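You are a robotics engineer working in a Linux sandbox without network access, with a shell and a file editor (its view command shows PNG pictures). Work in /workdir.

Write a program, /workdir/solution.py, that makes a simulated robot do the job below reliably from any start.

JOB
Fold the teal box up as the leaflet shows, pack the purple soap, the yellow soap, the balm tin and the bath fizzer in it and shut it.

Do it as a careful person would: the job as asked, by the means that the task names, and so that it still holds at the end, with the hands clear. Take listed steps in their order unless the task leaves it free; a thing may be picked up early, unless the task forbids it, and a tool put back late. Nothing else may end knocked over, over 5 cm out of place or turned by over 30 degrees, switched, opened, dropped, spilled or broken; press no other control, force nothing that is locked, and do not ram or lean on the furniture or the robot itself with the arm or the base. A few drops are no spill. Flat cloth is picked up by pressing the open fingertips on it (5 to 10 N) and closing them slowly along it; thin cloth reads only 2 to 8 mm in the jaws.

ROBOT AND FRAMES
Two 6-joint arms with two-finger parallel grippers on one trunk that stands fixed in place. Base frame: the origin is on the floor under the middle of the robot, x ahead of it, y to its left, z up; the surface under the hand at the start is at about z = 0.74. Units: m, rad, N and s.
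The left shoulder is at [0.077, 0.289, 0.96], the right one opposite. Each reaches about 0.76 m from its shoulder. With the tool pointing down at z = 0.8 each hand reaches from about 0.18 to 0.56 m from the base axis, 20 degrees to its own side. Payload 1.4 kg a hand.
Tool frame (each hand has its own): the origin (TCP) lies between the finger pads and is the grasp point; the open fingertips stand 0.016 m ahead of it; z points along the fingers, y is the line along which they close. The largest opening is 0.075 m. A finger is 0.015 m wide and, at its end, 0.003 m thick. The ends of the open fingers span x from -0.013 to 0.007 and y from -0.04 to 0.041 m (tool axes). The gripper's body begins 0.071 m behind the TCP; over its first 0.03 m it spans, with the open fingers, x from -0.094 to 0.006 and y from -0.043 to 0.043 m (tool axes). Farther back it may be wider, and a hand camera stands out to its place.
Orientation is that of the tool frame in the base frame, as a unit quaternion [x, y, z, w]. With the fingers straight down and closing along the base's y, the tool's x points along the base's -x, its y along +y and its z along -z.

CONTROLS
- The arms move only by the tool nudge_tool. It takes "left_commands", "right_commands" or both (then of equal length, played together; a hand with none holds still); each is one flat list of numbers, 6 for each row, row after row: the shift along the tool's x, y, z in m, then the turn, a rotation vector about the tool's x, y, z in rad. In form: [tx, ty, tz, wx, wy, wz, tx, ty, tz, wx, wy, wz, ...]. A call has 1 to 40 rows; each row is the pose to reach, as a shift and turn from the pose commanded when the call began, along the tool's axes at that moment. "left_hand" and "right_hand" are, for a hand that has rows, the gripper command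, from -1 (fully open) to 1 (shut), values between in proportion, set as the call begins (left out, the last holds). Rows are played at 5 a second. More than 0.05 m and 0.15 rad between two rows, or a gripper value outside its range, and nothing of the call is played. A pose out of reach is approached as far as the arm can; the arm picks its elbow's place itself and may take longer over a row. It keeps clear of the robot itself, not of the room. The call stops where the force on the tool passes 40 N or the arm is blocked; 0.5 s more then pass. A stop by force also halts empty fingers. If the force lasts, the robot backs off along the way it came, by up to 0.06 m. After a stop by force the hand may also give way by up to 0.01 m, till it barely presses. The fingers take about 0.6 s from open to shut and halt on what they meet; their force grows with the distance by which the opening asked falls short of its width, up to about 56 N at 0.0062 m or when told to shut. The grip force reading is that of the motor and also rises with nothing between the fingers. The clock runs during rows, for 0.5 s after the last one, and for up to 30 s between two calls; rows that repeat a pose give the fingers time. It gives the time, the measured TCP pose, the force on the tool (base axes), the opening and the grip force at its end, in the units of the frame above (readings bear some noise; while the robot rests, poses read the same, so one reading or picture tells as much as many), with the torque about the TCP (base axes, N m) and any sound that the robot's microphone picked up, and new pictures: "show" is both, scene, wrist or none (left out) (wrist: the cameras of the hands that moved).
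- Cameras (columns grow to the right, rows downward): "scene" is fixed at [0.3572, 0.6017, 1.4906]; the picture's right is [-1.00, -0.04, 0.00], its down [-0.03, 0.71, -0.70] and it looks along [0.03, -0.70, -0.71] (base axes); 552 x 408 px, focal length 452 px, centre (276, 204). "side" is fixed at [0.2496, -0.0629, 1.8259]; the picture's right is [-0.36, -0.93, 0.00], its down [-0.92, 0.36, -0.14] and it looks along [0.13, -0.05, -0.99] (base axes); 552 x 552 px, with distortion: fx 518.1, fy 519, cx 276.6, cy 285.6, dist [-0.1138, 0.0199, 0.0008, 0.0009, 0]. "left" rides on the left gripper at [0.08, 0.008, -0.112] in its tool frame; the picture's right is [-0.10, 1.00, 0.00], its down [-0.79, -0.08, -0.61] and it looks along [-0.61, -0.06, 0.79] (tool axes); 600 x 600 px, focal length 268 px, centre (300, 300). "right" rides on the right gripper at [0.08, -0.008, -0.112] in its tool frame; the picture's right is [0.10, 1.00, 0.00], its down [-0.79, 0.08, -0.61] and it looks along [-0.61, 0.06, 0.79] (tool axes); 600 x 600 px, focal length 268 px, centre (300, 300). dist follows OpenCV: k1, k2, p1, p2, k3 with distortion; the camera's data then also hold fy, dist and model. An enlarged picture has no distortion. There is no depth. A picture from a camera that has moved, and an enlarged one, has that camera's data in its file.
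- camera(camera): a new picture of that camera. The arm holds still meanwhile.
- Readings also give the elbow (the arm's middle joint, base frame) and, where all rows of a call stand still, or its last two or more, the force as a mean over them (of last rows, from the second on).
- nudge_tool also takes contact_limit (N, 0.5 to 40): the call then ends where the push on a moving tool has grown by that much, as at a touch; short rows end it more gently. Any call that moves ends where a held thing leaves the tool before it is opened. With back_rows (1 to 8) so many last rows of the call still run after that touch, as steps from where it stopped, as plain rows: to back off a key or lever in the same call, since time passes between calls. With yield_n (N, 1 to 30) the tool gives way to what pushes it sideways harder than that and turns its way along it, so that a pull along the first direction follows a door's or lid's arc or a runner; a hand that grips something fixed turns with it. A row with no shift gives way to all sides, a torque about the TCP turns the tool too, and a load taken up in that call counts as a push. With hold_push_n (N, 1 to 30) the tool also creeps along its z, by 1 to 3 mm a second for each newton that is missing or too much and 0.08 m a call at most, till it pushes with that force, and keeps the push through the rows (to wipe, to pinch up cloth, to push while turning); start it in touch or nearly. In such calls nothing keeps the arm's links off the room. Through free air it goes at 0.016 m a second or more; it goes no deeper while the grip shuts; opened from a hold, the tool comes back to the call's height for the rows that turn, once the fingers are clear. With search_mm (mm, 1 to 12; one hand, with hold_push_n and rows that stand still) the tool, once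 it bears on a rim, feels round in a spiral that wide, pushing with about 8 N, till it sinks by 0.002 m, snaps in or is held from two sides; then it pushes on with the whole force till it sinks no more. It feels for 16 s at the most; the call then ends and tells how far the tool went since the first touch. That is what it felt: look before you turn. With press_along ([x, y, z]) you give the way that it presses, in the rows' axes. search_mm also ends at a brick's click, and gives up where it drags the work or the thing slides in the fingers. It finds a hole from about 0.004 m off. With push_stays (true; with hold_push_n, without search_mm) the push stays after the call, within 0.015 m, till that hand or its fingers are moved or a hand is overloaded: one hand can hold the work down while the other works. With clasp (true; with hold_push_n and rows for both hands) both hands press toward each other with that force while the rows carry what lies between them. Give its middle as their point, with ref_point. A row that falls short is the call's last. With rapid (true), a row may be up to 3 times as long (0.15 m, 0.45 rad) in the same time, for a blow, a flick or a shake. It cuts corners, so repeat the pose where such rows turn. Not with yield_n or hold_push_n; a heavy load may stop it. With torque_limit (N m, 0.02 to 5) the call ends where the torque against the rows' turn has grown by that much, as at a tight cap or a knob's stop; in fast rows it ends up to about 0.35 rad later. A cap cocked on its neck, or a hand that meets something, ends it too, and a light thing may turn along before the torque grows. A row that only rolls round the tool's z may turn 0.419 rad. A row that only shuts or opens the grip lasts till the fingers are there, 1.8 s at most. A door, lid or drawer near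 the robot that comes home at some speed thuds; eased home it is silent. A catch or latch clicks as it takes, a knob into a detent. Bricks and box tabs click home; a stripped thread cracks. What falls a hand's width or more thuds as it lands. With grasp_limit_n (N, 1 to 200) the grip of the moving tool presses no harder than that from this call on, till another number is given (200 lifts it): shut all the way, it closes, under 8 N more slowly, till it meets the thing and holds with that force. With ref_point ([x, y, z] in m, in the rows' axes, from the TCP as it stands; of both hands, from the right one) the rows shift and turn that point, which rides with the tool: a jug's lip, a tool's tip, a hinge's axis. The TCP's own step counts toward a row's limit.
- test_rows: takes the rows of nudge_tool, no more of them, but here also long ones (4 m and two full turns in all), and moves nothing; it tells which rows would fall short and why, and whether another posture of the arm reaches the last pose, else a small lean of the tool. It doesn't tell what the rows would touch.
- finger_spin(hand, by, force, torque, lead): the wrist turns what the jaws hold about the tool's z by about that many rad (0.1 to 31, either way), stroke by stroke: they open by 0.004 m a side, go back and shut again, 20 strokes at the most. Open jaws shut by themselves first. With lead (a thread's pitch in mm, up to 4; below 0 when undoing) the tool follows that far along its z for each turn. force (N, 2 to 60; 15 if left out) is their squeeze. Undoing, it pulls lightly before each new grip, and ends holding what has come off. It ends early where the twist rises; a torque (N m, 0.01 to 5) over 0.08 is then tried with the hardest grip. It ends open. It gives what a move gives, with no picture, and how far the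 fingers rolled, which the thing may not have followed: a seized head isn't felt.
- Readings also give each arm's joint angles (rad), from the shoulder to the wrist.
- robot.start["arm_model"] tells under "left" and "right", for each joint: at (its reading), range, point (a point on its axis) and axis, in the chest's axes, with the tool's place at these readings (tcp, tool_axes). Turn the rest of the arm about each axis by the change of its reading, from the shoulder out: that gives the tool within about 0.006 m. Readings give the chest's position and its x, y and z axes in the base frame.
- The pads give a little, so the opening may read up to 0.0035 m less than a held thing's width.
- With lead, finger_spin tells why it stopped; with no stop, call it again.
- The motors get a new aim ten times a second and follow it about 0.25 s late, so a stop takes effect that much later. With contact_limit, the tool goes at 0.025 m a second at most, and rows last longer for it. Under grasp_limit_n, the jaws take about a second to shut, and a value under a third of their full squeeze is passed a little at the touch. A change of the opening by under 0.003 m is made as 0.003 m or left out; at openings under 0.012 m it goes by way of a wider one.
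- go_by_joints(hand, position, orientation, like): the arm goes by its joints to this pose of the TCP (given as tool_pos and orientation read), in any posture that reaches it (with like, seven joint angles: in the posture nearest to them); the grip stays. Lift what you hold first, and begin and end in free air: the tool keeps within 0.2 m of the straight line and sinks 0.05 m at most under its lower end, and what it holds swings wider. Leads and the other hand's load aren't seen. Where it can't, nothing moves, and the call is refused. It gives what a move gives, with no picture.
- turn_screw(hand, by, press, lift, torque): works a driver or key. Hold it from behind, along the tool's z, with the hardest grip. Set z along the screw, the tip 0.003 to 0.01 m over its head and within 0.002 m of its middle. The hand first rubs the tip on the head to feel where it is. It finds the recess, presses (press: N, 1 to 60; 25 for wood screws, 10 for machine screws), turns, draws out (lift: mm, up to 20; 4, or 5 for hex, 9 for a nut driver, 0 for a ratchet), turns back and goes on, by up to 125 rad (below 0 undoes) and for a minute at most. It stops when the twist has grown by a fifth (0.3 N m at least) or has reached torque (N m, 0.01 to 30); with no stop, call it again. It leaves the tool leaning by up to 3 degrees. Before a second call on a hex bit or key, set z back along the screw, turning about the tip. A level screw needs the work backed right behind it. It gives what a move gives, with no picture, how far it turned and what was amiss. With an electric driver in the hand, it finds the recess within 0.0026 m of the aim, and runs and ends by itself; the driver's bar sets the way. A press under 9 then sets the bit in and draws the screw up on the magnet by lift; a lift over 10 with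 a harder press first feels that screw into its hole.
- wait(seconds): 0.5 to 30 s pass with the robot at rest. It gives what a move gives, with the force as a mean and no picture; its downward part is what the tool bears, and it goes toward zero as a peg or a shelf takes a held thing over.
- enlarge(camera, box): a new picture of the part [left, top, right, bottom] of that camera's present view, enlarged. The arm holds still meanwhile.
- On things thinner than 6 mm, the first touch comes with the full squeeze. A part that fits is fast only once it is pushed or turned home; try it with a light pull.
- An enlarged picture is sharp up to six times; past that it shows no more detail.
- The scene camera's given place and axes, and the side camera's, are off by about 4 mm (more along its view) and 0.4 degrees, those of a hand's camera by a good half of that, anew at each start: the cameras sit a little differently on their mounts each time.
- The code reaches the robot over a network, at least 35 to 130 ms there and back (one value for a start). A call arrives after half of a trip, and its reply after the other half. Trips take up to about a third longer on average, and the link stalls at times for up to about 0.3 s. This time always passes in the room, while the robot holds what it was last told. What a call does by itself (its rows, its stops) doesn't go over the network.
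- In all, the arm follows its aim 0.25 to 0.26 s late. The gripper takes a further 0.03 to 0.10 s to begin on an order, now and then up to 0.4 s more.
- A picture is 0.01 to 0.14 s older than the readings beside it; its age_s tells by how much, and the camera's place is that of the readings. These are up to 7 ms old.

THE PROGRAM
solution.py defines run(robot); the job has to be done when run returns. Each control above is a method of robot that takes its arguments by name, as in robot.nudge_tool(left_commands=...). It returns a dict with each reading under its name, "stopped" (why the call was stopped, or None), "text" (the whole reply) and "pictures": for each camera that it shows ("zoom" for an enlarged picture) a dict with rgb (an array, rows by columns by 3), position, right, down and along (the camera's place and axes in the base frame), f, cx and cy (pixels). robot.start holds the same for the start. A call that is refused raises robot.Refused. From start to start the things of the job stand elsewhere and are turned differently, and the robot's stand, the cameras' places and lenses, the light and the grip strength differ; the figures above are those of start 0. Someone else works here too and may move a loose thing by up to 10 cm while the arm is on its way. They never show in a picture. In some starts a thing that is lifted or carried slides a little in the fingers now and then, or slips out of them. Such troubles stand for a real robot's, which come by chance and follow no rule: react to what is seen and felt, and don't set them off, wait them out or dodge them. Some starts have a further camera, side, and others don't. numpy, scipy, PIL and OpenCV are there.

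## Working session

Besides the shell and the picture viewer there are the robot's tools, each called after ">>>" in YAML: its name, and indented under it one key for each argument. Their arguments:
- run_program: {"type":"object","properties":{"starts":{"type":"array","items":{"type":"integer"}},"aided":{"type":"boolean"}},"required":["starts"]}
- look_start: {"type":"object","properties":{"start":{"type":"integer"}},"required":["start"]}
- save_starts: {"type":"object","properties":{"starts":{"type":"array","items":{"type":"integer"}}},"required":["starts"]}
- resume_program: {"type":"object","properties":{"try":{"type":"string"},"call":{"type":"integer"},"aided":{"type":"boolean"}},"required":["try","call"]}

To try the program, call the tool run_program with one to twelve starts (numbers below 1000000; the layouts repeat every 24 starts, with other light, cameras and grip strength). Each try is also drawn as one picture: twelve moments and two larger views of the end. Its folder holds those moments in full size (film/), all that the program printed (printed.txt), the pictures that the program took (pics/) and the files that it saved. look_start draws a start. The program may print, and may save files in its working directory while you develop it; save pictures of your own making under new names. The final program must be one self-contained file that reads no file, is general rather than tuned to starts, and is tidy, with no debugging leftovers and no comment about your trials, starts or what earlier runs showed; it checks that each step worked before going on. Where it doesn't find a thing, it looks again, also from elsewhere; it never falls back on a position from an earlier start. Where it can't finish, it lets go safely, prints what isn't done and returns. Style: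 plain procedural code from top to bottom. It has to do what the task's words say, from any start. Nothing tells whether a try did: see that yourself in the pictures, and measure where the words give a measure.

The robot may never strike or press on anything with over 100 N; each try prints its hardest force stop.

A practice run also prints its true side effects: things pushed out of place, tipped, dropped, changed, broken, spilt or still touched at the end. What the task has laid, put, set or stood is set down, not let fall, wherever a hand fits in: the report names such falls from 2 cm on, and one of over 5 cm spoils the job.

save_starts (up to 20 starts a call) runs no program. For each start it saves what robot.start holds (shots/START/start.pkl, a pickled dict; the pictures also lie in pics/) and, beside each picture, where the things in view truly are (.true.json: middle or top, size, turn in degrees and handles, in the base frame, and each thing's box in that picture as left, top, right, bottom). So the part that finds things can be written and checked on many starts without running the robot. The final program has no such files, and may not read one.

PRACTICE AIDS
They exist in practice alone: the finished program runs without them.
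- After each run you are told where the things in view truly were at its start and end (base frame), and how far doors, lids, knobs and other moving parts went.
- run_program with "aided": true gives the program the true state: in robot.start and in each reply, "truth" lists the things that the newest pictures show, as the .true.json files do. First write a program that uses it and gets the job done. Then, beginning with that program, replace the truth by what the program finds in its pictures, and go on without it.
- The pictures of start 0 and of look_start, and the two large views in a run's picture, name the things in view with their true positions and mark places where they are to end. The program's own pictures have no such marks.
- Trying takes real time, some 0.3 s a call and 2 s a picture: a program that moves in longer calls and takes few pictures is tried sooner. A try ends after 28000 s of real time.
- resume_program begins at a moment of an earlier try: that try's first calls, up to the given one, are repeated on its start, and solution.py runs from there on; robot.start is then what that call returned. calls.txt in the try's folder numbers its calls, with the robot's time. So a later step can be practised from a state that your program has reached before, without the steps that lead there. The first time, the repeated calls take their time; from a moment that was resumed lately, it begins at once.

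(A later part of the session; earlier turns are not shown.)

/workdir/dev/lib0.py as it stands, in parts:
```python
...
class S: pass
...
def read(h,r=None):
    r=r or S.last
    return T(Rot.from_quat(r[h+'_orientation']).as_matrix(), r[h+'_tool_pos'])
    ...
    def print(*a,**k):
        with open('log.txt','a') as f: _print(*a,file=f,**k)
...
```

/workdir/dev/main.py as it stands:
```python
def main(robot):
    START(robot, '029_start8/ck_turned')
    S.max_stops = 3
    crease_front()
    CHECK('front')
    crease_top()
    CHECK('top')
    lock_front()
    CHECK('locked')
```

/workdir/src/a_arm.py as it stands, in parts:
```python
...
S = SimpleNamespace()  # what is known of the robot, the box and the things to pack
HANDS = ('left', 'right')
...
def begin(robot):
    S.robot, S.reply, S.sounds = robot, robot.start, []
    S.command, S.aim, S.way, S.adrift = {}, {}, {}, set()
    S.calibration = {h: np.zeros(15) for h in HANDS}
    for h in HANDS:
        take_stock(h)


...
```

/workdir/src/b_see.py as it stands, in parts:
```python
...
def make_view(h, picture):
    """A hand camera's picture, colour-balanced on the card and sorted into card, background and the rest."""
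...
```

```bash
cd /workdir; cat src/c_fold.py; for f in dev/m.sh dev/l.sh dev/s.sh dev/harness.py; do echo "--- $f"; cat $f; done
```

```text
# ---------------------------------------------------------------- looking round

OPEN, SHUT = 0.075, 0.0
AJAR = 0.04


def own_side(h, M):
    """A pose given for the left hand, mirrored if the hand is the right one."""
    flip = np.diag([1.0, SIGN[h], 1.0, 1.0])
    return flip @ M @ flip


def home(h):
    return own_side(h, pose(DOWN, [0.30, 0.14, 0.95]))


def go_home(hands=HANDS):
    move({h: home(h) for h in hands}, {h: OPEN for h in hands}, by_joints=True)
    for h in S.adrift & set(hands):
        find_command(h)


def survey():
    """Pictures from both hands in postures like those of the work."""
    views = []
    for place, R in (((0.30, 0.14, 0.95), DOWN), ((0.27, 0.13, 0.86), DOWN), ((0.42, 0.13, 0.86), DOWN),
                     ((0.38, 0.16, 0.86), Rz(-90) @ DOWN), ((0.40, 0.15, 0.86), Rx(-40) @ Rz(-90) @ DOWN),
                     ((0.36, 0.15, 0.84), Rx(-45) @ DOWN), ((0.38, 0.13, 0.93), Ry(-30) @ DOWN),
                     ((0.31, 0.14, 0.88), Rz(25) @ DOWN)):
        move({h: own_side(h, pose(R, place)) for h in HANDS}, {h: OPEN for h in HANDS}, by_joints=True, linger=1)
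        views += take_views()
    return views


def find_blank():
    S.balance = {}
    for _ in range(3):
        views = survey()
        if calibrate(views):
            return views
    raise Failed('the flat box was not found')


def look(hinges=(), hands=HANDS):
    """Measure the box from where the hands are; if that fails, from above."""
    if locate(take_views(hands), hinges):
        return
    raise Failed('the box was lost from sight')


# ---------------------------------------------------------------- working on the box

def on_box(h, R, place, point=TIP, force=(0, 0, 0)):
    """The aim that puts a point of the tool at a place on the box and presses there, all in the box frame.

    R, place, point and force are given for the left hand and mirrored for the right one."""
    B = box_frame()
    flip = np.array([1, SIGN[h], 1])
    M = B @ own_side(h, pose(R, place - R @ point))
    return pressing(h, M, B[:3, :3] @ (flip * force), flip * point)


def in_box(h, point=TIP):
    """Where a point of the tool is in the box frame, mirrored for the right hand."""
    flip = np.array([1, SIGN[h], 1])
    return flip * apply(np.linalg.inv(box_frame()) @ where(h), flip * point)


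def rise(hands, height=0.11, gap=None):
    """Lift the fingertips straight up to a height above the table."""
    move({h: shifted(aimed(h), [0, 0, max(0.0, TABLE + height - apply(aimed(h), TIP)[2])]) for h in hands}, gap)


def holding(h, height=0.0, force=0.0):
    """The shut fingers on the base, out of the other hand's way."""
    return on_box(h, Rx(-22) @ DOWN, (0, 0.058, HALF + 0.0013 + height), force=(0, 0, -force))


def hold_base(h, force):
    move({h: [holding(h, 0.015), holding(h), holding(h, 0, force)]}, step=0.015)


WORK_PLACE = np.array([0.42, 0.07, 0.0])


def slide_blank():
    """Press on the flat blank with both hands and slide it to the work place."""
    start = S.place.copy()
    spots = {h: [0.05, 0, HALF + 0.001] + turn([0, 0, -start[2] / 2]) @ [0, 0.085 * SIGN[h], 0] for h in HANDS}

    def on_blank(place, height, force, drag=0.0):
        aims = {}
        for h in HANDS:
            R = own_side(h, pose(Rx(-15) @ Rz(-30) @ DOWN, 0))[:3, :3]
            tip = apply(box_frame(place), spots[h] + [0, 0, height])
            way = apply(box_frame(WORK_PLACE), spots[h]) - apply(box_frame(start), spots[h])
            aims[h] = pressing(h, pose(R, tip - R @ TIP), drag * way / (np.linalg.norm(way) + 0.005) - [0, 0, force])
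        return aims

    places = [start + (WORK_PLACE - start) * [t * t, t, t] for t in np.linspace(0, 1, 7)]
    move(on_blank(start, 0.06, 0), {h: SHUT for h in HANDS}, by_joints=True)
    steps = [on_blank(start, 0.01, 0), on_blank(start, 0, 0)] + [on_blank(start, 0, 5)] + [on_blank(p, 0, 5, 2) for p in places]
    move({h: [step[h] for step in steps] for h in HANDS}, step=0.012)
    S.place = WORK_PLACE.copy()
    LOG('slid', [(in_box(h) - spots[h] * [1, SIGN[h], 1], felt(h).round(1)) for h in HANDS], TRUE('left', 'box'))
    move(on_blank(S.place, 0.08, 0))


def hinge(name, along=0.0):
    """A crease's frame: x along it, y toward the flat flap's edge, z out of the inner face of its parent."""
    p = PANELS[name]
    axes = np.c_[p.axis, np.cross([0, 0, 1], p.axis), [0, 0, 1]]
    return panel_poses(S.place, S.folds)[p.parent] @ pose(axes, p.point + along * p.axis)


def at_hinge(h, F, camera, lean, place, point, force=(0, 0)):
    """The aim for a hand that closes across the crease F, leans outward and has its camera toward `camera` degrees.

    `point` is (outward, up) from between the fingertips along the hand's axes; it is put at `place`, (y, z) in F."""
    flip = 1 if F[:2, 0] @ cos_sin(camera) < 0 else -1
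    R = Rx(-lean) @ Rz(90 - 90 * flip) @ DOWN
    tool_point = TIP + [0, flip * point[0], -point[1]]
    return pressing(h, F @ pose(R, [0, *place] - R @ tool_point), F[:3, :3] @ [0, *force], tool_point)


def in_hinge(h, F, outward=0.0):
    """Where the point this far outward from between the fingertips is, as (y, z) in F."""
    M = np.linalg.inv(F) @ where(h)
    return apply(M, TIP + [0, np.sign(M[1, 1]) * outward, 0])[1:]


def crease(h, name, width, along, camera, roll=32, squeeze=17):
    """Break the crease of a flap that lies flat.

    One fingertip holds the card down at the crease, the other is squeezed on the flap's edge and rolls it up."""
    def astride(gap, roll, height=0.0, force=(0, 0), share=0.0):
        span = gap + 0.004
        start = np.array([min(width + 0.004 - gap, 0) - 0.002, HALF + height])
        place = start + share * span * np.array(cos_sin(roll))
        return at_hinge(h, hinge(name, along), camera, -roll, place, ((share - 0.5) * span, 0), force)

    wide = width + 0.009
    move({h: astride(wide, -4, 0.06)}, {h: wide}, by_joints=True)
    look([], [h])
    move({h: astride(wide, -4, 0.008)}, step=0.02)
    settle({h: astride(wide, -4, 0.008)})
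    move({h: [astride(wide, -4, 0, (0, -n), 0.5) for n in (0, 8, 20)]}, step=0.01, linger=1)
    move({}, {h: SHUT}, linger=6, grasp_limit_n=squeeze)
    gap = jaws(h)
    LOG('shut', name, jaws(h), in_hinge(h, hinge(name, along), -jaws(h) / 2), felt(h).round(1))
    if gap > width - 0.008:
        move({h: [astride(gap, -3, 0, (-2, -22), 0.1), astride(gap, 2, 0, (-3, -23))]}, step=0.006)
        move({h: [astride(gap, a, 0, (-min(8, 3 + a / 4), -24)) for a in np.linspace(8, roll, 5)]}, step=0.01, linger=3)
        LOG('rolled', jaws(h), in_hinge(h, hinge(name, along), -jaws(h) / 2), felt(h).round(1), TRUE(h, name))
        move({h: astride(gap, roll - 6, 0, (0, -4))}, step=0.02)
    move({}, {h: width + 0.02}, linger=2, grasp_limit_n=200)
    move({h: [shifted(aimed(h), [0, 0, 0.025]), astride(wide, 0, 0.07)]})
    S.folds[name] = 10
    look([name], [h])
    LOG('creased', S.folds[name], TRUE(h, name))


def fold_over(h, name, width, along, camera, holder, seconds):
    """Take a creased flap up by its edge, fold it far past upright and keep it there, so that it stays up."""
    g, F, lean, low = OTHER[h], hinge(name, along), 14, 0.62 * width

    def finger(y, z, force=(0, 0)):
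        return at_hinge(h, F, camera, lean, (y, z), (AJAR / 2, 0), force)

    def on_face(angle, push):
        c, s = cos_sin(angle)
        return finger(low * c + HALF * s, low * s - HALF * c, (-push * s, push * c))

    first = S.folds[name]
    move({h: finger(width + 0.01, 0.06), g: holder(g, 0.07)}, {h: AJAR, g: SHUT}, by_joints=True)
    move({h: [finger(width + 0.01, 0.012), finger(width + 0.008, 0)], g: [holder(g, 0.012), holder(g)]}, step=0.018)
    move({h: finger(width, -0.0005), g: holder(g, 0, 18)}, step=0.012)
    path = [finger(width * cos_sin(a)[0], min(low, width * (cos_sin(a)[1] - cos_sin(first)[1])), (-push, 0))
            for a, push in ((first, 2), (25, 3), (38, 4), (52, 5), (70, 5))]
    move({h: path}, step=0.01)
    LOG('up', TRUE(h, name), in_hinge(h, F, AJAR / 2), felt(h).round(1))
    move({h: [on_face(a, 6) for a in np.linspace(90, 140, 5)]}, step=0.012)
    LOG('over', TRUE(h, name), in_hinge(h, F, AJAR / 2), felt(h).round(1))
    pause(seconds)
    move({h: [on_face(a, 0) for a in (125, 100, 75)] + [finger(0.016, low), finger(0.016, 0.07)],
          g: [holder(g, 0, 18)] * 3 + [holder(g), holder(g, 0.07)]}, step=0.02)
    S.folds[name] = 80
    look([name])
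    LOG('set', name, S.folds[name], S.place, TRUE(h, name))


def ear_pose(h, end, angle, force=0.0, clear=0.0, height=0.0):
    """The shut fingertips low against the outer face of an ear at this angle; `end` is -1 in front and 1 behind."""
    c, s = cos_sin(angle)
    out, inward = np.array([end * c, -s, 0]), np.array([-end * s, -c, 0])
    place = [end * 0.0733, 0.0925, 0.012 + height] + 0.037 * out - (HALF + 0.005 + clear) * inward
    lean = np.interp(angle, [30, 110], [28, 14])
    return on_box(h, Rx(-lean) @ Rz(-135 if end < 0 else 20) @ DOWN, place, force=force * inward)


def fold_ear(h, end):
    name = h + (' front ear' if end < 0 else ' back ear')
    move({h: ear_pose(h, end, 0, 0, 0.02, 0.06)}, {h: SHUT}, by_joints=True)
    move({h: ear_pose(h, end, 0, 0, 0.02)}, step=0.02)
    for part in (((0, 1), (12, 2), (25, 2.5)), ((40, 1.5), (55, 1)), ((70, 1), (85, 1), (100, 1)), ((115, 1), (130 if end > 0 else 145, 1))):
        move({h: [ear_pose(h, end, a, n) for a, n in part]}, step=0.016)
        LOG(part[-1], TRUE(h, name, h + ' side'), felt(h).round(1))
    pause(4)
    move({h: [ear_pose(h, end, a, 0, 0.003) for a in (115, 95, 75)] + [ear_pose(h, end, 65, 0, 0.008, 0.06)]},
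         step=0.02)
    S.folds[name] = 80
    LOG('set', name, TRUE(h, name, h + ' side'))


def fold_ears(h):
    g = OTHER[h]
    move({g: holding(g, 0.07), h: home(h)}, {g: SHUT, h: SHUT}, by_joints=True)
    hold_base(g, 15)
    for end in (1, -1):
        fold_ear(h, end)
    move({g: [holding(g), holding(g, 0.07)]}, step=0.02)


def on_wall(h, name, along, camera, angle=90, height=0.0):
    """The fingers round a wall that stands at this angle."""
    place = 0.019 * np.array(cos_sin(angle)) + [0, height]
    return at_hinge(h, hinge(name, along), camera, 90 - angle, place, (0, 0))


def grip_wall(h, name, along, camera, force):
    angle = S.folds[name]
    move({h: on_wall(h, name, along, camera, angle, 0.06)}, {h: 0.034}, by_joints=True)
    move({h: on_wall(h, name, along, camera, angle)}, step=0.02)
    move({}, {h: SHUT}, linger=4, grasp_limit_n=force)


def let_go(h, gap=0.034):
    move({}, {h: gap}, linger=1, grasp_limit_n=200)
    rise([h], 0.085)


TURNED_PLACE = np.array([0.35, 0.02, np.pi / 2])


def turn_box():
    """Take the box by its right side and turn it, so that its front is to the right and its lid to the left."""
    start = S.place.copy()
    grip_wall('right', 'right side', 0.03, 180 + np.degrees(start[2]), 15)
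    grip = np.linalg.inv(box_frame()) @ aimed('right')
    LOG('gripped', jaws('right'))
    move({'right': [box_frame(start + t * (TURNED_PLACE - start)) @ grip for t in np.linspace(0, 1, 7)]}, step=0.02, linger=1)
    S.place = TURNED_PLACE.copy()
    let_go('right')
    look(['left side', 'right side'])


def crease_front():
    """Hold the front wall down and tip the box up over it until the crease between them gives."""
    F = hinge('front', 0.008)

    def presser(height, force=0):
        return at_hinge('right', F, 180, 30, (0.015, HALF + 0.0015 + height), (0, 0), (0, -force))

    move({'right': presser(0.07)}, {'right': SHUT}, by_joints=True)
    grip_wall('left', 'left side', 0.04, 90, 14)
    move({'right': [presser(0.012), presser(0), presser(0, 18)]}, step=0.015)
    grip = aimed('left')

    def tipped(angle, force):
        G = F @ pose(Rx(-angle), 0) @ np.linalg.inv(F)
        upright = pose(Ry(0.85 * angle * np.sign(F[:3, 0] @ grip[:3, 1])), 0)
        return pressing('left', G @ grip @ upright, force * G[:3, 2])

    for a, n in ((10, 1.5), (20, 3), (28, 3.5), (36, 3)):
        move({'left': tipped(a, n)}, step=0.012)
        LOG(a, TRUE('right', 'front wall', 'wall top'), felt('left').round(1), felt('right').round(1))
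    pause(2)
    move({'left': [tipped(a, 0) for a in (30, 20, 12)]}, step=0.015)
    move({'left': [tipped(a, 0) for a in (9, 6, 3, 0)], 'right': [presser(0, 3), presser(0.004), presser(0.01), presser(0.07)]}, step=0.015)
    let_go('left')
    S.folds['front'] = 10
    look(['front'])
    LOG('front', S.folds['front'], S.place, TRUE('right', 'front wall'))


def holding_behind(height=0.0, force=0.0):
    """The left hand's shut fingers on the base of the turned box."""
    return at_hinge('left', hinge('front', 0.012), 180, -28, (-0.108, HALF + 0.0015 + height), (0, 0), (0, -force))


def front(lean, place, point=(0, 0), force=(0, 0)):
    return at_hinge('right', hinge('front'), 180, lean, place, point, force)


def polar(radius, angle):
    return radius * np.array(cos_sin(angle))


FRONT = ('front wall', 'wall top', 'inner wall')


def crease_top():
    """Lift the front flap, grip it down to the wall's top and bend it there."""
    outer = (AJAR / 2, 0)
    move({'right': front(35, (0.106, 0.05), outer), 'left': holding_behind(0.07)}, {'right': AJAR, 'left': SHUT}, by_joints=True)
    move({'right': [front(35, (0.104, 0.012), outer), front(35, (0.102, 0.001), outer)],
          'left': [holding_behind(0.012), holding_behind()]}, step=0.018)
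    move({'right': front(35, (0.084, 0.001), outer, (-1, 0)), 'left': holding_behind(0, 18)}, step=0.012)
    LOG('under', TRUE('right', *FRONT), in_hinge('right', hinge('front'), AJAR / 2))
    move({'right': [front(35, polar(r, a), outer, polar(2, a + 90)) for r, a in ((0.072, 10), (0.058, 28), (0.046, 48))]}, step=0.014)
    LOG('lifted', TRUE('right', *FRONT), in_hinge('right', hinge('front'), AJAR / 2))
    SNAP('lifted', ['right'])
    if S.robot.truth['front wall']['now'] < 20: raise Failed('no')
    top = polar(0.043, 55)
    move({'right': front(35, top, (0, -0.002), polar(2, 145))}, {'right': SHUT}, step=0.006, linger=3, grasp_limit_n=35)
    LOG('gripped', jaws('right'), TRUE('right', *FRONT), in_hinge('right', hinge('front')))
    SNAP('gripped', ['right'])
    for lean, force in ((22, -1), (10, -3), (0, -4), (-10, -3)):
        move({'right': front(lean, top, (0, -0.002), polar(force, 145))}, step=0.014)
        LOG(lean, TRUE('right', *FRONT), in_hinge('right', hinge('front')), felt('right').round(1))
    SNAP('rolled', ['right'])
    move({'right': front(10, top, (0, -0.002))}, step=0.025)
    move({'right': front(20, top, (0, -0.002))}, {'right': 0.05}, linger=1, grasp_limit_n=200)
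    move({'right': front(30, polar(0.105, 50))}, step=0.025)
    LOG('free', TRUE('right', *FRONT))


def lock_front():
    """Push the front wall up and its flap over the ears, press the inner wall down and pinch until it clicks."""
    gap = 0.046
    inner = (-gap / 2 - 0.002, 0)
    move({'right': [front(20, (0.11, 0.08), inner), front(20, (0.10, 0.045), inner)]}, {'right': gap})
    for lean, place, force in ((20, (0.06, 0.05), (-1, 0)), (20, (0.025, 0.066), (-2, 0)), (20, (-0.005, 0.069), (-3, 0)), (18, (-0.022, 0.066), (-3, -2)),
                               (14, (-0.031, 0.056), (-1, -4)), (10, (-0.034, 0.044), (1, -6)), (8, (-0.034, 0.036), (3, -9)), (6, (-0.033, 0.03), (5, -12)), (4, (-0.028, 0.022), (5, -8))):
        move({'right': front(lean, place, inner, force)}, step=0.012)
        LOG(place, TRUE('right', *FRONT, 'left side', 'right side', 'left front ear', 'right front ear'), in_hinge('right', hinge('front'), inner[0]), felt('right').round(1))
        if place[0] < -0.02: SNAP('push', ['right'])
    move({'right': front(0, (-0.0035, 0.014), (0, 0), (0, -2))}, {'right': SHUT}, step=0.005, linger=5, grasp_limit_n=30)
    LOG('pinched', jaws('right'), TRUE('right', *FRONT, 'left side', 'right side'), in_hinge('right', hinge('front')), S.sounds)
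    SNAP('pinched', ['right'])
    move({}, {'right': 0.04}, linger=2, grasp_limit_n=200)
    LOG('opened', TRUE('right', *FRONT, 'left side', 'right side'))
--- dev/m.sh
#!/bin/bash
# m.sh  (main on stdin)
cat > /workdir/dev/main.py; cat /workdir/src/*.py /workdir/dev/harness.py /workdir/dev/main.py > /workdir/solution.py; python3 -m py_compile /workdir/solution.py && python3 -m pyflakes /workdir/solution.py 2>/dev/null | grep undefined
--- dev/l.sh
#!/bin/bash
n=$(ls -d /workdir/runs/* | tail -1 | xargs basename | cut -d_ -f1)
for d in /workdir/runs/${n}_*; do echo "## $d"; cat $d/log.txt; done
--- dev/s.sh
#!/bin/bash
# contact sheet of the last run's snaps: s.sh cols size [glob]
n=$(ls -d /workdir/runs/* | tail -1 | xargs basename | cut -d_ -f1)
python3 /workdir/dev/sheet.py /tmp/s.png $1 $2 1.4 /workdir/runs/${n}_*/snap${3:-*}.png
--- dev/harness.py


import pickle, os, traceback
np.set_printoptions(precision=4, suppress=True, linewidth=200)
def LOG(*a):
    with open('log.txt','a') as f: print('%.0f'%S.reply['t'],*[round(float(x),3) if isinstance(x,(float,np.floating)) else x for x in a],file=f)
class Spy:
    def __init__(s,r,n=0): s.r=r; s.n=n; s.start=r.start; s.Refused=r.Refused; s.truth={}; s.take(r.start)
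    def take(s,r):
        if 'truth' in r: s.fresh={t['name'].replace('teal box ','').replace('teal ',''):t for t in r['truth']}; s.truth.update(s.fresh)
    def __getattr__(s,k):
        def f(**kw):
            r=getattr(s.r,k)(**kw); s.n+=1; s.take(r)
            if k in('nudge_tool','wait'):
                if r['stopped'] or 'out of reach' in r['text']:
                    LOG('!!STOP',s.n,r['stopped'],[l[-110:] for l in r['text'].split('\n') if 'reach' in l]); S.stops=getattr(S,'stops',0)+1
                    if S.stops>getattr(S,'max_stops',1): raise RuntimeError('stops')
                for l in r['text'].split('\n'):
                    if any(w in l.lower() for w in('sound','click','thud','crack','heard')): LOG('!!',l[:150])
            return r
        return f
def TRUE(cam,*names):
    if not S.robot.truth: return None
    S.robot.camera(camera=cam); f=S.robot.fresh
    return ' '.join('%s=%s'%(''.join(w[0] for w in n.split()) if ' ' in n else n,f[n].get('now',f[n].get('centre')) if n in f else '?') for n in names)
def ALL(tag=''):
    if not S.robot.truth: return
    t={}
    for c in ('left','right','scene'): S.robot.camera(camera=c); t.update(S.robot.fresh)
    LOG(tag,' '.join('%s=%s'%(''.join(w[0] for w in n.split()) if ' ' in n else n,v['now']) for n,v in sorted(t.items()) if 'now' in v and abs(v['now'])>0.5),[t['box'][k] for k in('centre','yaw','tilt')] if 'box' in t else '')
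def SNAP(tag,cams=('scene',),half=90,at=(0,0,0.04)):
    for c in cams:
        if c in HANDS: im=S.robot.camera(camera=c)['pictures'][c]['rgb']
        else:
            p=S.robot.start['pictures'].get(c) or S.fixed.get(c)
            if p is None: continue
            d=apply(box_frame(),at)-p['position']; z=d@p['along']; u,v=p['cx']+p['f']*(d@p['right'])/z,p['cy']+p['f']*(d@p['down'])/z
            im=S.robot.enlarge(camera=c,box=[int(max(0,u-half)),int(max(0,v-half*.74)),int(min(552,u+half)),int(min(408 if c=='scene' else 552,v+half*.74))])['pictures']['zoom']['rgb']
        S.snaps=getattr(S,'snaps',0)+1
        cv2.imwrite('snap%02d_%s_%s.png'%(S.snaps,tag,c[:2]),im[...,::-1])
def CHECK(name):
    pickle.dump(({k:v for k,v in vars(S).items() if k not in('robot','reply','snaps')},S.robot.n,S.robot.truth),open('ck_'+name+'.pkl','wb')); LOG('== checkpoint',name,'call',S.robot.n)
def START(robot,ck=None):
    begin(Spy(robot)); S.fixed={c:{k:v for k,v in p.items() if k!='rgb'} for c,p in robot.start['pictures'].items()}
    if ck:
        d,n,t=pickle.load(open('/workdir/runs/'+ck+'.pkl','rb')); vars(S).update(d); S.robot.n=n; S.robot.truth={**t,**S.robot.truth}
def run(robot):
    try: main(robot)
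    except Exception: LOG(traceback.format_exc()[-900:])
def ZOOM(h,tag,point,half=30):
    p=S.robot.camera(camera=h)['pictures'][h]; d=apply(reading(h),point)-p['position']; z=d@p['along']; u,v=p['cx']+p['f']*(d@p['right'])/z,p['cy']+p['f']*(d@p['down'])/z
    im=S.robot.enlarge(camera=h,box=[int(u-half),int(v-half),int(u+half),int(v+half)])['pictures']['zoom']['rgb']
    S.snaps=getattr(S,'snaps',0)+1; cv2.imwrite('snap%02d_%s.png'%(S.snaps,tag),im[...,::-1])
_play = play_rows
def play_rows(rows, gap, options):
    for h, r in rows.items():
        q = np.array(r); over = np.maximum(JOINT_LOW - q, q - JOINT_HIGH).max(0)
        if over.max() > -0.02: LOG('!!LIMIT', h, 'joint', int(over.argmax()) + 1, round(float(np.degrees(over.max())), 1), 'call', S.robot.n + 1, traceback.extract_stack()[-3].name)
    _play(rows, gap, options)
```

```bash
cd /workdir; ls runs | tail -20; ls shots/0/pics; python3 - <<'E'
import json
for s in (0,8):
    t=json.load(open(f'shots/{s}/pics/000_scene.true.json'))
    for x in (t if isinstance(t,list) else t.get('things',t)):
        print(x)
E
```

```text
015_start8
016_start8
017_start0
017_start3
017_start5
017_start8
018_start8
019_start8
020_start8
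021_start8
022_start8
023_start8
024_start8
025_start8
026_start8
027_start8
028_start8
029_start8
030_start8
031_start8
000_left.json
000_left.png
000_left.true.json
000_right.json
000_right.png
000_right.true.json
000_scene.json
000_scene.png
000_scene.true.json
000_side.json
000_side.png
000_side.true.json
{'name': 'teal box', 'centre': [0.394, 0.01, 0.741], 'size': [0.183, 0.153, 0.003], 'yaw': -111.0, 'tilt': 0, 'foot_top_z': [0.74, 0.743], 'box': [216, 218, 311, 300]}
{'name': 'purple soap', 'centre': [0.426, 0.179, 0.751], 'size': [0.066, 0.042, 0.022], 'yaw': 137.0, 'tilt': 0, 'foot_top_z': [0.74, 0.762], 'box': [227, 302, 267, 343]}
{'name': 'teal box inside', 'top': [0.396, 0.009, 0.743], 'size': [0.156, 0.116], 'yaw': -111.0}
{'name': 'yellow soap', 'centre': [0.253, -0.265, 0.751], 'size': [0.066, 0.042, 0.022], 'yaw': -175.0, 'tilt': 0, 'foot_top_z': [0.74, 0.762], 'box': [317, 157, 345, 174]}
{'name': 'balm tin', 'centre': [0.245, 0.231, 0.75], 'size': [0.043, 0.043, 0.02], 'yaw': 130.0, 'tilt': 0, 'foot_top_z': [0.74, 0.76], 'box': [336, 339, 362, 367]}
{'name': 'bath fizzer', 'centre': [0.486, -0.266, 0.752], 'size': [0.046, 0.046, 0.024], 'yaw': 159.0, 'tilt': 0, 'foot_top_z': [0.74, 0.764], 'box': [229, 154, 247, 171]}
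{'name': 'teal box left front ear', 'centre': [0.34, 0.151, 0.741], 'handles': [[0.318, 0.15, 0.741]], 'moves': 'turns', 'axis': [0.36, 0.93, 0.0], 'pivot': [0.366, 0.142, 0.741], 'now': -0.0, 'shut_open': [90.0, 0.0], 'box': [277, 301, 312, 324]}
{'name': 'teal box wall top', 'centre': [0.279, 0.054, 0.741], 'moves': 'turns', 'axis': [0.36, 0.93, 0.0], 'pivot': [0.282, 0.052, 0.741], 'now': -0.0, 'shut_open': [90.0, 0.0], 'box': [309, 240, 340, 308]}
{'name': 'teal box front wall', 'centre': [0.302, 0.045, 0.741], 'moves': 'turns', 'axis': [0.36, 0.93, 0.0], 'pivot': [0.322, 0.037, 0.741], 'now': -0.0, 'shut_open': [90.0, 0.0], 'box': [287, 233, 338, 309]}
{'name': 'teal box inner wall', 'centre': [0.256, 0.062, 0.741], 'handles': [[0.244, 0.067, 0.741]], 'moves': 'turns', 'axis': [0.36, 0.93, 0.0], 'pivot': [0.276, 0.055, 0.741], 'now': 0.0, 'shut_open': [90.0, 0.0], 'box': [312, 241, 358, 314]}
{'name': 'teal box left side', 'centre': [0.434, 0.116, 0.741], 'moves': 'turns', 'axis': [0.93, -0.36, 0.0], 'pivot': [0.427, 0.095, 0.741], 'now': 0.0, 'shut_open': [90.0, 0.0], 'box': [207, 274, 285, 318]}
{'name': 'teal box right side', 'centre': [0.354, -0.096, 0.741], 'moves': 'turns', 'axis': [-0.93, 0.36, 0.0], 'pivot': [0.361, -0.076, 0.741], 'now': 0.0, 'shut_open': [90.0, 0.0], 'box': [256, 204, 324, 220]}
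{'name': 'teal box right front ear', 'centre': [0.26, -0.06, 0.741], 'handles': [[0.242, -0.049, 0.741]], 'moves': 'turns', 'axis': [0.36, 0.93, 0.0], 'pivot': [0.285, -0.07, 0.741], 'now': -0.0, 'shut_open': [90.0, 0.0], 'box': [322, 220, 346, 240]}
{'name': 'teal box right back ear', 'centre': [0.445, -0.13, 0.741], 'handles': [[0.463, -0.133, 0.741]], 'moves': 'turns', 'axis': [-0.36, -0.93, 0.0], 'pivot': [0.422, -0.123, 0.741], 'now': 0.0, 'shut_open': [90.0, 0.0], 'box': [237, 198, 260, 213]}
{'name': 'teal box left back ear', 'centre': [0.525, 0.081, 0.741], 'handles': [[0.539, 0.066, 0.741]], 'moves': 'turns', 'axis': [-0.36, -0.93, 0.0], 'pivot': [0.503, 0.09, 0.741], 'now': 0.0, 'shut_open': [90.0, 0.0], 'box': [188, 267, 217, 290]}
{'name': 'teal box back wall', 'centre': [0.486, -0.025, 0.741], 'moves': 'turns', 'axis': [-0.36, -0.93, 0.0], 'pivot': [0.466, -0.017, 0.741], 'now': -0.0, 'shut_open': [90.0, 0.0], 'box': [197, 207, 254, 274]}
{'name': 'teal box', 'centre': [0.383, 0.05, 0.741], 'size': [0.183, 0.153, 0.003], 'yaw': -90.0, 'tilt': 0, 'foot_top_z': [0.74, 0.743], 'box': [236, 216, 348, 304]}
{'name': 'purple soap', 'centre': [0.28, 0.381, 0.751], 'size': [0.066, 0.042, 0.022], 'yaw': 131.0, 'tilt': 0, 'foot_top_z': [0.74, 0.762], 'box': [432, 323, 473, 355]}
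{'name': 'teal box inside', 'top': [0.385, 0.05, 0.743], 'size': [0.156, 0.116], 'yaw': -90.0}
{'name': 'yellow soap', 'centre': [0.314, -0.124, 0.751], 'size': [0.066, 0.042, 0.022], 'yaw': 79.0, 'tilt': 0, 'foot_top_z': [0.74, 0.762], 'box': [254, 182, 281, 209]}
{'name': 'balm tin', 'centre': [0.337, 0.262, 0.75], 'size': [0.043, 0.043, 0.02], 'yaw': 87.0, 'tilt': 0, 'foot_top_z': [0.74, 0.76], 'box': [369, 298, 393, 323]}
{'name': 'bath fizzer', 'centre': [0.252, -0.205, 0.752], 'size': [0.046, 0.046, 0.024], 'yaw': 98.0, 'tilt': 0, 'foot_top_z': [0.74, 0.764], 'box': [259, 159, 278, 177]}
{'name': 'teal box right front ear', 'centre': [0.283, -0.063, 0.741], 'handles': [[0.262, -0.059, 0.741]], 'moves': 'turns', 'axis': [0.0, 1.0, 0.0], 'pivot': [0.31, -0.064, 0.741], 'now': -0.0, 'shut_open': [90.0, 0.0], 'box': [281, 199, 309, 216]}
{'name': 'teal box right side', 'centre': [0.383, -0.063, 0.741], 'moves': 'turns', 'axis': [-1.0, 0.0, 0.0], 'pivot': [0.383, -0.042, 0.741], 'now': 0.0, 'shut_open': [90.0, 0.0], 'box': [226, 206, 291, 246]}
{'name': 'teal box left front ear', 'centre': [0.283, 0.163, 0.741], 'handles': [[0.262, 0.154, 0.741]], 'moves': 'turns', 'axis': [0.0, 1.0, 0.0], 'pivot': [0.31, 0.164, 0.741], 'now': -0.0, 'shut_open': [90.0, 0.0], 'box': [348, 255, 377, 279]}
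{'name': 'teal box left side', 'centre': [0.383, 0.163, 0.741], 'moves': 'turns', 'axis': [1.0, 0.0, 0.0], 'pivot': [0.383, 0.141, 0.741], 'now': 0.0, 'shut_open': [90.0, 0.0], 'box': [290, 267, 361, 319]}
{'name': 'teal box front wall', 'centre': [0.285, 0.05, 0.741], 'moves': 'turns', 'axis': [0.0, 1.0, 0.0], 'pivot': [0.307, 0.05, 0.741], 'now': -0.0, 'shut_open': [90.0, 0.0], 'box': [292, 208, 364, 266]}
{'name': 'teal box wall top', 'centre': [0.26, 0.05, 0.741], 'moves': 'turns', 'axis': [0.0, 1.0, 0.0], 'pivot': [0.264, 0.05, 0.741], 'now': -0.0, 'shut_open': [90.0, 0.0], 'box': [308, 208, 364, 255]}
{'name': 'teal box inner wall', 'centre': [0.236, 0.05, 0.741], 'handles': [[0.223, 0.05, 0.741]], 'moves': 'turns', 'axis': [0.0, 1.0, 0.0], 'pivot': [0.257, 0.05, 0.741], 'now': 0.0, 'shut_open': [90.0, 0.0], 'box': [310, 204, 374, 254]}
{'name': 'teal box right back ear', 'centre': [0.481, -0.063, 0.741], 'handles': [[0.499, -0.059, 0.741]], 'moves': 'turns', 'axis': [0.0, -1.0, 0.0], 'pivot': [0.457, -0.064, 0.741], 'now': 0.0, 'shut_open': [90.0, 0.0], 'box': [209, 235, 236, 257]}
{'name': 'teal box left back ear', 'centre': [0.481, 0.163, 0.741], 'handles': [[0.499, 0.154, 0.741]], 'moves': 'turns', 'axis': [0.0, -1.0, 0.0], 'pivot': [0.457, 0.164, 0.741], 'now': 0.0, 'shut_open': [90.0, 0.0], 'box': [270, 304, 304, 328]}
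{'name': 'teal box back wall', 'centre': [0.482, 0.05, 0.741], 'moves': 'turns', 'axis': [0.0, -1.0, 0.0], 'pivot': [0.46, 0.05, 0.741], 'now': -0.0, 'shut_open': [90.0, 0.0], 'box': [218, 247, 289, 316]}
```

View /workdir/start0/pics/000_scene.png

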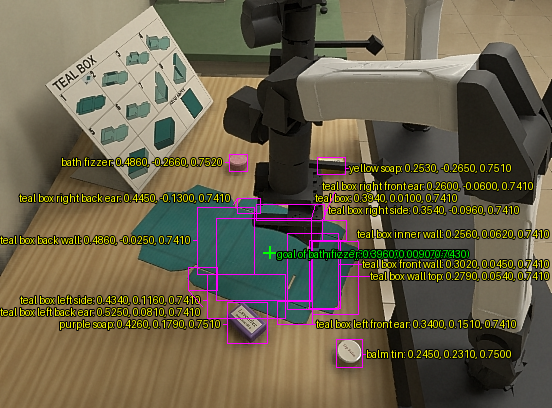

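```bash
cd /workdir; cat > /tmp/crop.py <<'E'
import pickle,json,numpy as np,cv2
rows=[]
names=['purple soap','yellow soap','balm tin','bath fizzer']
cols={n:[] for n in names}
for s in range(12):
    st=pickle.load(open(f'shots/{s}/start.pkl','rb'))
    for n in names:
        best=None
        for c in ('left','right'):
            t=json.load(open(f'shots/{s}/pics/000_{c}.true.json'))
            t=t if isinstance(t,list) else t.get('things',t)
            for x in t:
                if x['name']==n:
                    b=x['box']; a=(b[2]-b[0])*(b[3]-b[1])
                    if best is None or a>best[0]: best=(a,c,b)
        if best is None: cols[n].append(np.zeros((130,130,3),np.uint8)); continue
        a,c,b=best; im=np.pad(st['pictures'][c]['rgb'],((60,60),(60,60),(0,0)))
        u,v=(b[0]+b[2])//2+60,(b[1]+b[3])//2+60
        cols[n].append(cv2.resize(im[v-45:v+45,u-45:u+45],(130,130),interpolation=cv2.INTER_CUBIC))
cv2.imwrite('/tmp/s.png',np.vstack([np.hstack(cols[n]) for n in names])[...,::-1])
E
python3 /tmp/crop.py
```

```text
Traceback (most recent call last):
  File "/tmp/crop.py", line 14, in <module>
    b=x['box']; a=(b[2]-b[0])*(b[3]-b[1])
      ~^^^^^^^
KeyError: 'box'
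```

View /tmp/s.png

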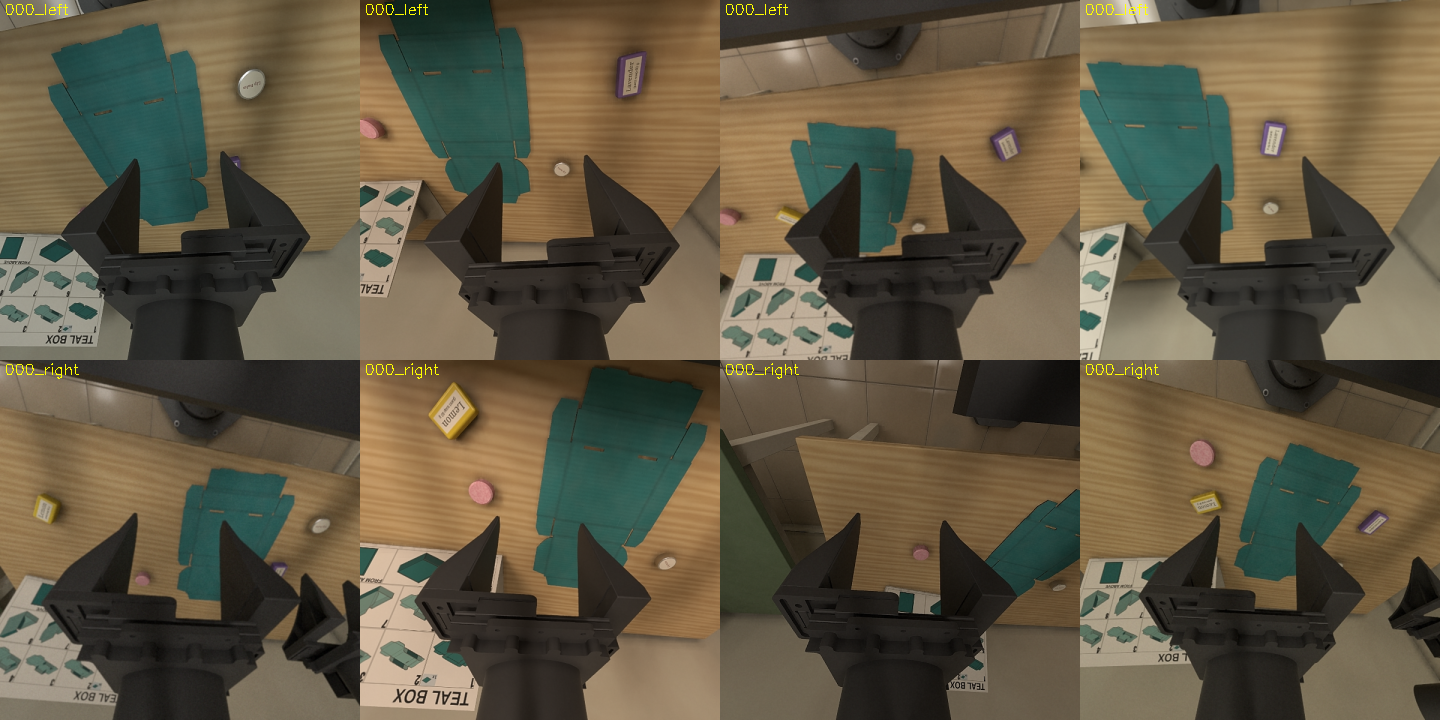

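```bash
cd /workdir; cat > /tmp/crop.py <<'E'
import pickle,json,numpy as np,cv2
names=['purple soap','yellow soap','balm tin','bath fizzer']
cols={n:[] for n in names}
for s in range(12):
    st=pickle.load(open(f'shots/{s}/start.pkl','rb'))
    for n in names:
        best=None
        for c in ('left','right'):
            t=json.load(open(f'shots/{s}/pics/000_{c}.true.json'))
            t=t if isinstance(t,list) else t.get('things',t)
            p=st['pictures'][c]
            for x in t:
                if x['name']==n:
                    d=np.array(x['centre'])-p['position']; z=d@p['along']; u,v=p['cx']+p['f']*(d@p['right'])/z,p['cy']+p['f']*(d@p['down'])/z
                    if 0<u<600 and 0<v<600 and(best is None or z<best[0]): best=(z,c,int(u),int(v))
        if best is None: cols[n].append(np.zeros((130,130,3),np.uint8)); continue
        a,c,u,v=best; im=np.pad(st['pictures'][c]['rgb'],((60,60),(60,60),(0,0)))
        u+=60;v+=60
        cols[n].append(cv2.resize(im[v-55:v+55,u-55:u+55],(130,130),interpolation=cv2.INTER_CUBIC))
cv2.imwrite('/tmp/s.png',np.vstack([np.hstack(cols[n]) for n in names])[...,::-1])
E
python3 /tmp/crop.py; python3 -c "
import pickle
d=pickle.load(open('/workdir/runs/017_start0/data.pkl','rb')); print(type(d),len(d)); print(type(d[0]), d[0].keys() if hasattr(d[0],'keys') else len(d[0]))"; cat dev/t8.py | head -60
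```

```text
<class 'list'> 17
<class 'dict'> dict_keys(['stopped', 'text', 't', 'left_tool_pos', 'left_orientation', 'left_ft_force', 'left_moment', 'left_grip_width', 'left_finger_force', 'left_joint angles', 'left_elbow', 'right_tool_pos', 'right_orientation', 'right_ft_force', 'right_moment', 'right_grip_width', 'right_finger_force', 'right_joint angles', 'right_elbow', 'chest position', 'chest axes', 'truth', 'pictures', 'arm_model'])
import pickle,json
exec(open('../src/a_arm.py').read()+open('../src/b_see.py').read())
ims=[]
for st in range(12):
    r=pickle.load(open(f'/workdir/shots/{st}/start.pkl','rb')); p=r['pictures']['side']
    X,Y=np.mgrid[0.95:0.05:-0.003,0.5:-0.6:-0.003]; P=np.stack([X,Y,0*X+0.74],-1)
    R=np.c_[p['right'],p['down'],p['along']]; d=(P-p['position'])@R
    K=np.array([[p['f'],0,p['cx']],[0,p.get('fy',p['f']),p['cy']],[0,0,1]])
    uv,_=cv2.projectPoints(d.reshape(-1,3),np.zeros(3),np.zeros(3),K,np.array(p.get('dist',[0]*5),float)); uv=np.float32(uv.reshape(*X.shape,2))
    im=cv2.remap(p['rgb'][...,::-1],uv[...,0],uv[...,1],cv2.INTER_LINEAR).copy()
    for n,M in panel_poses((0.415,0.05,0),{}).items():
        c=apply(M,np.c_[PANELS[n].corners,np.zeros(len(PANELS[n].corners))]); cv2.polylines(im,[np.int32(np.c_[(0.5-c[:,1])/.003,(0.95-c[:,0])/.003])],True,(0,255,255),1)
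    cv2.putText(im,str(st),(4,16),0,.6,(0,0,255),2); ims.append((255*(im/255)**.75).astype(np.uint8))
cv2.imwrite('/tmp/s.png',np.vstack([np.hstack(ims[i:i+4]) for i in (0,4,8)]))
```

View /tmp/s.png

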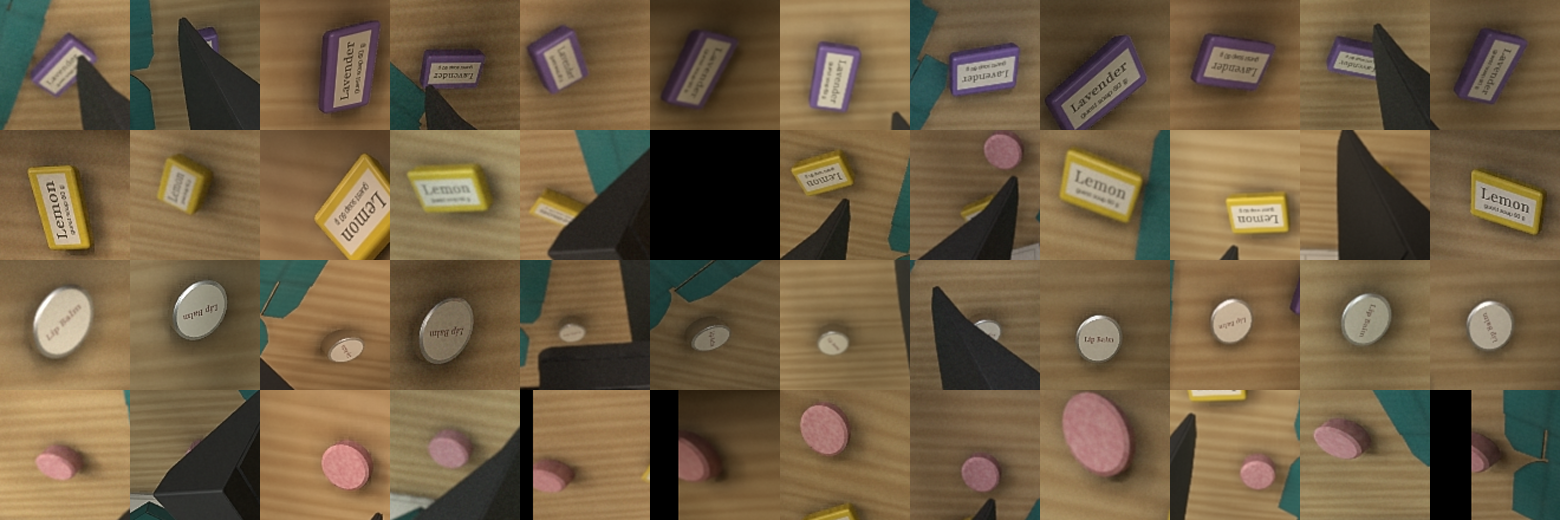

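```bash
cd /workdir; cat > /tmp/col.py <<'E'
import pickle,json,numpy as np,cv2
exec(open('src/a_arm.py').read()+open('src/b_see.py').read())
names=['purple soap','yellow soap','balm tin','bath fizzer']
out=[]
canvas=[]
for s in range(12):
    st=pickle.load(open(f'shots/{s}/start.pkl','rb'))
    begin(SimpleNamespace(start=st)); S.balance={}
    for c in HANDS:
        v=make_view(c,st['pictures'][c])
        L=np.log(v.rgb+4); a,b=L[...,0]-L[...,1],L[...,2]-L[...,1]
        wood=(a>0.1)&(b<-0.2)&(v.rgb.sum(2)>100)
        wa,wb=np.median(a[wood]),np.median(b[wood])
        im=np.zeros((150,150),np.float32)
        np.add.at(im,(np.clip(((b-wb)*50+75).astype(int),0,149),np.clip(((a-wa)*70+90).astype(int),0,149)),1)
        im=cv2.cvtColor(np.uint8(np.clip(np.log1p(im)*45,0,255)),cv2.COLOR_GRAY2BGR)
        cv2.line(im,(90,0),(90,150),(0,0,120));cv2.line(im,(0,75),(150,75),(0,0,120))
        canvas.append(im)
        print(s,c,round(wa,2),round(wb,2),np.median(v.rgb[wood],0).round(), S.balance.get(c,np.ones(3)).round(2))
cv2.imwrite('/tmp/s.png',cv2.resize(np.vstack([np.hstack(canvas[i:i+6]) for i in range(0,24,6)]),None,fx=1.5,fy=1.5))
E
python3 /tmp/col.py
```

```text
0 left 0.15 -0.38 [107.  91.  61.] [0.75 0.79 0.8 ]
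0 right 0.18 -0.38 [127. 105.  70.] [0.91 0.97 0.99]
1 left 0.19 -0.38 [126. 103.  69.] [1.01 0.96 0.92]
1 right 0.17 -0.37 [121. 101.  68.] [0.95 0.97 0.96]
2 left 0.18 -0.39 [127. 105.  69.] [0.93 1.01 1.05]
2 right 0.17 -0.38 [131. 110.  73.] [0.85 0.94 0.98]
3 left 0.21 -0.39 [126. 102.  68.] [1.08 1.11 1.13]
3 right 0.18 -0.37 [123. 102.  69.] [0.92 0.87 0.83]
4 left 0.16 -0.38 [121. 102.  68.] [0.87 0.94 0.95]
4 right 0.19 -0.36 [121. 101.  71.] [1.19 1.21 1.23]
5 left 0.25 -0.4 [136. 105.  69.] [1.41 1.43 1.58]
5 right 0.23 -0.38 [154. 122.  83.] [1.26 1.21 1.2 ]
6 left 0.16 -0.38 [115.  98.  66.] [0.79 0.81 0.8 ]
6 right 0.19 -0.38 [125. 103.  70.] [1.04 1.06 1.1 ]
7 left 0.19 -0.39 [120.  98.  66.] [1.08 1.06 0.99]
7 right 0.22 -0.38 [131. 105.  70.] [1.29 1.27 1.2 ]
8 left 0.21 -0.4 [118.  95.  62.] [1.1  1.1  1.09]
8 right 0.19 -0.38 [127. 105.  71.] [1.01 1.02 1.02]
9 left 0.19 -0.4 [119.  98.  65.] [0.93 0.99 1.02]
9 right 0.17 -0.38 [129. 108.  74.] [0.84 0.87 0.86]
10 left 0.18 -0.39 [125. 104.  69.] [0.89 0.87 0.84]
10 right 0.15 -0.37 [138. 116.  80.] [0.96 1.01 1.04]
11 left 0.2 -0.39 [119.  96.  64.] [1.09 1.08 1.07]
11 right 0.21 -0.38 [125. 101.  68.] [1.19 1.17 1.12]
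```

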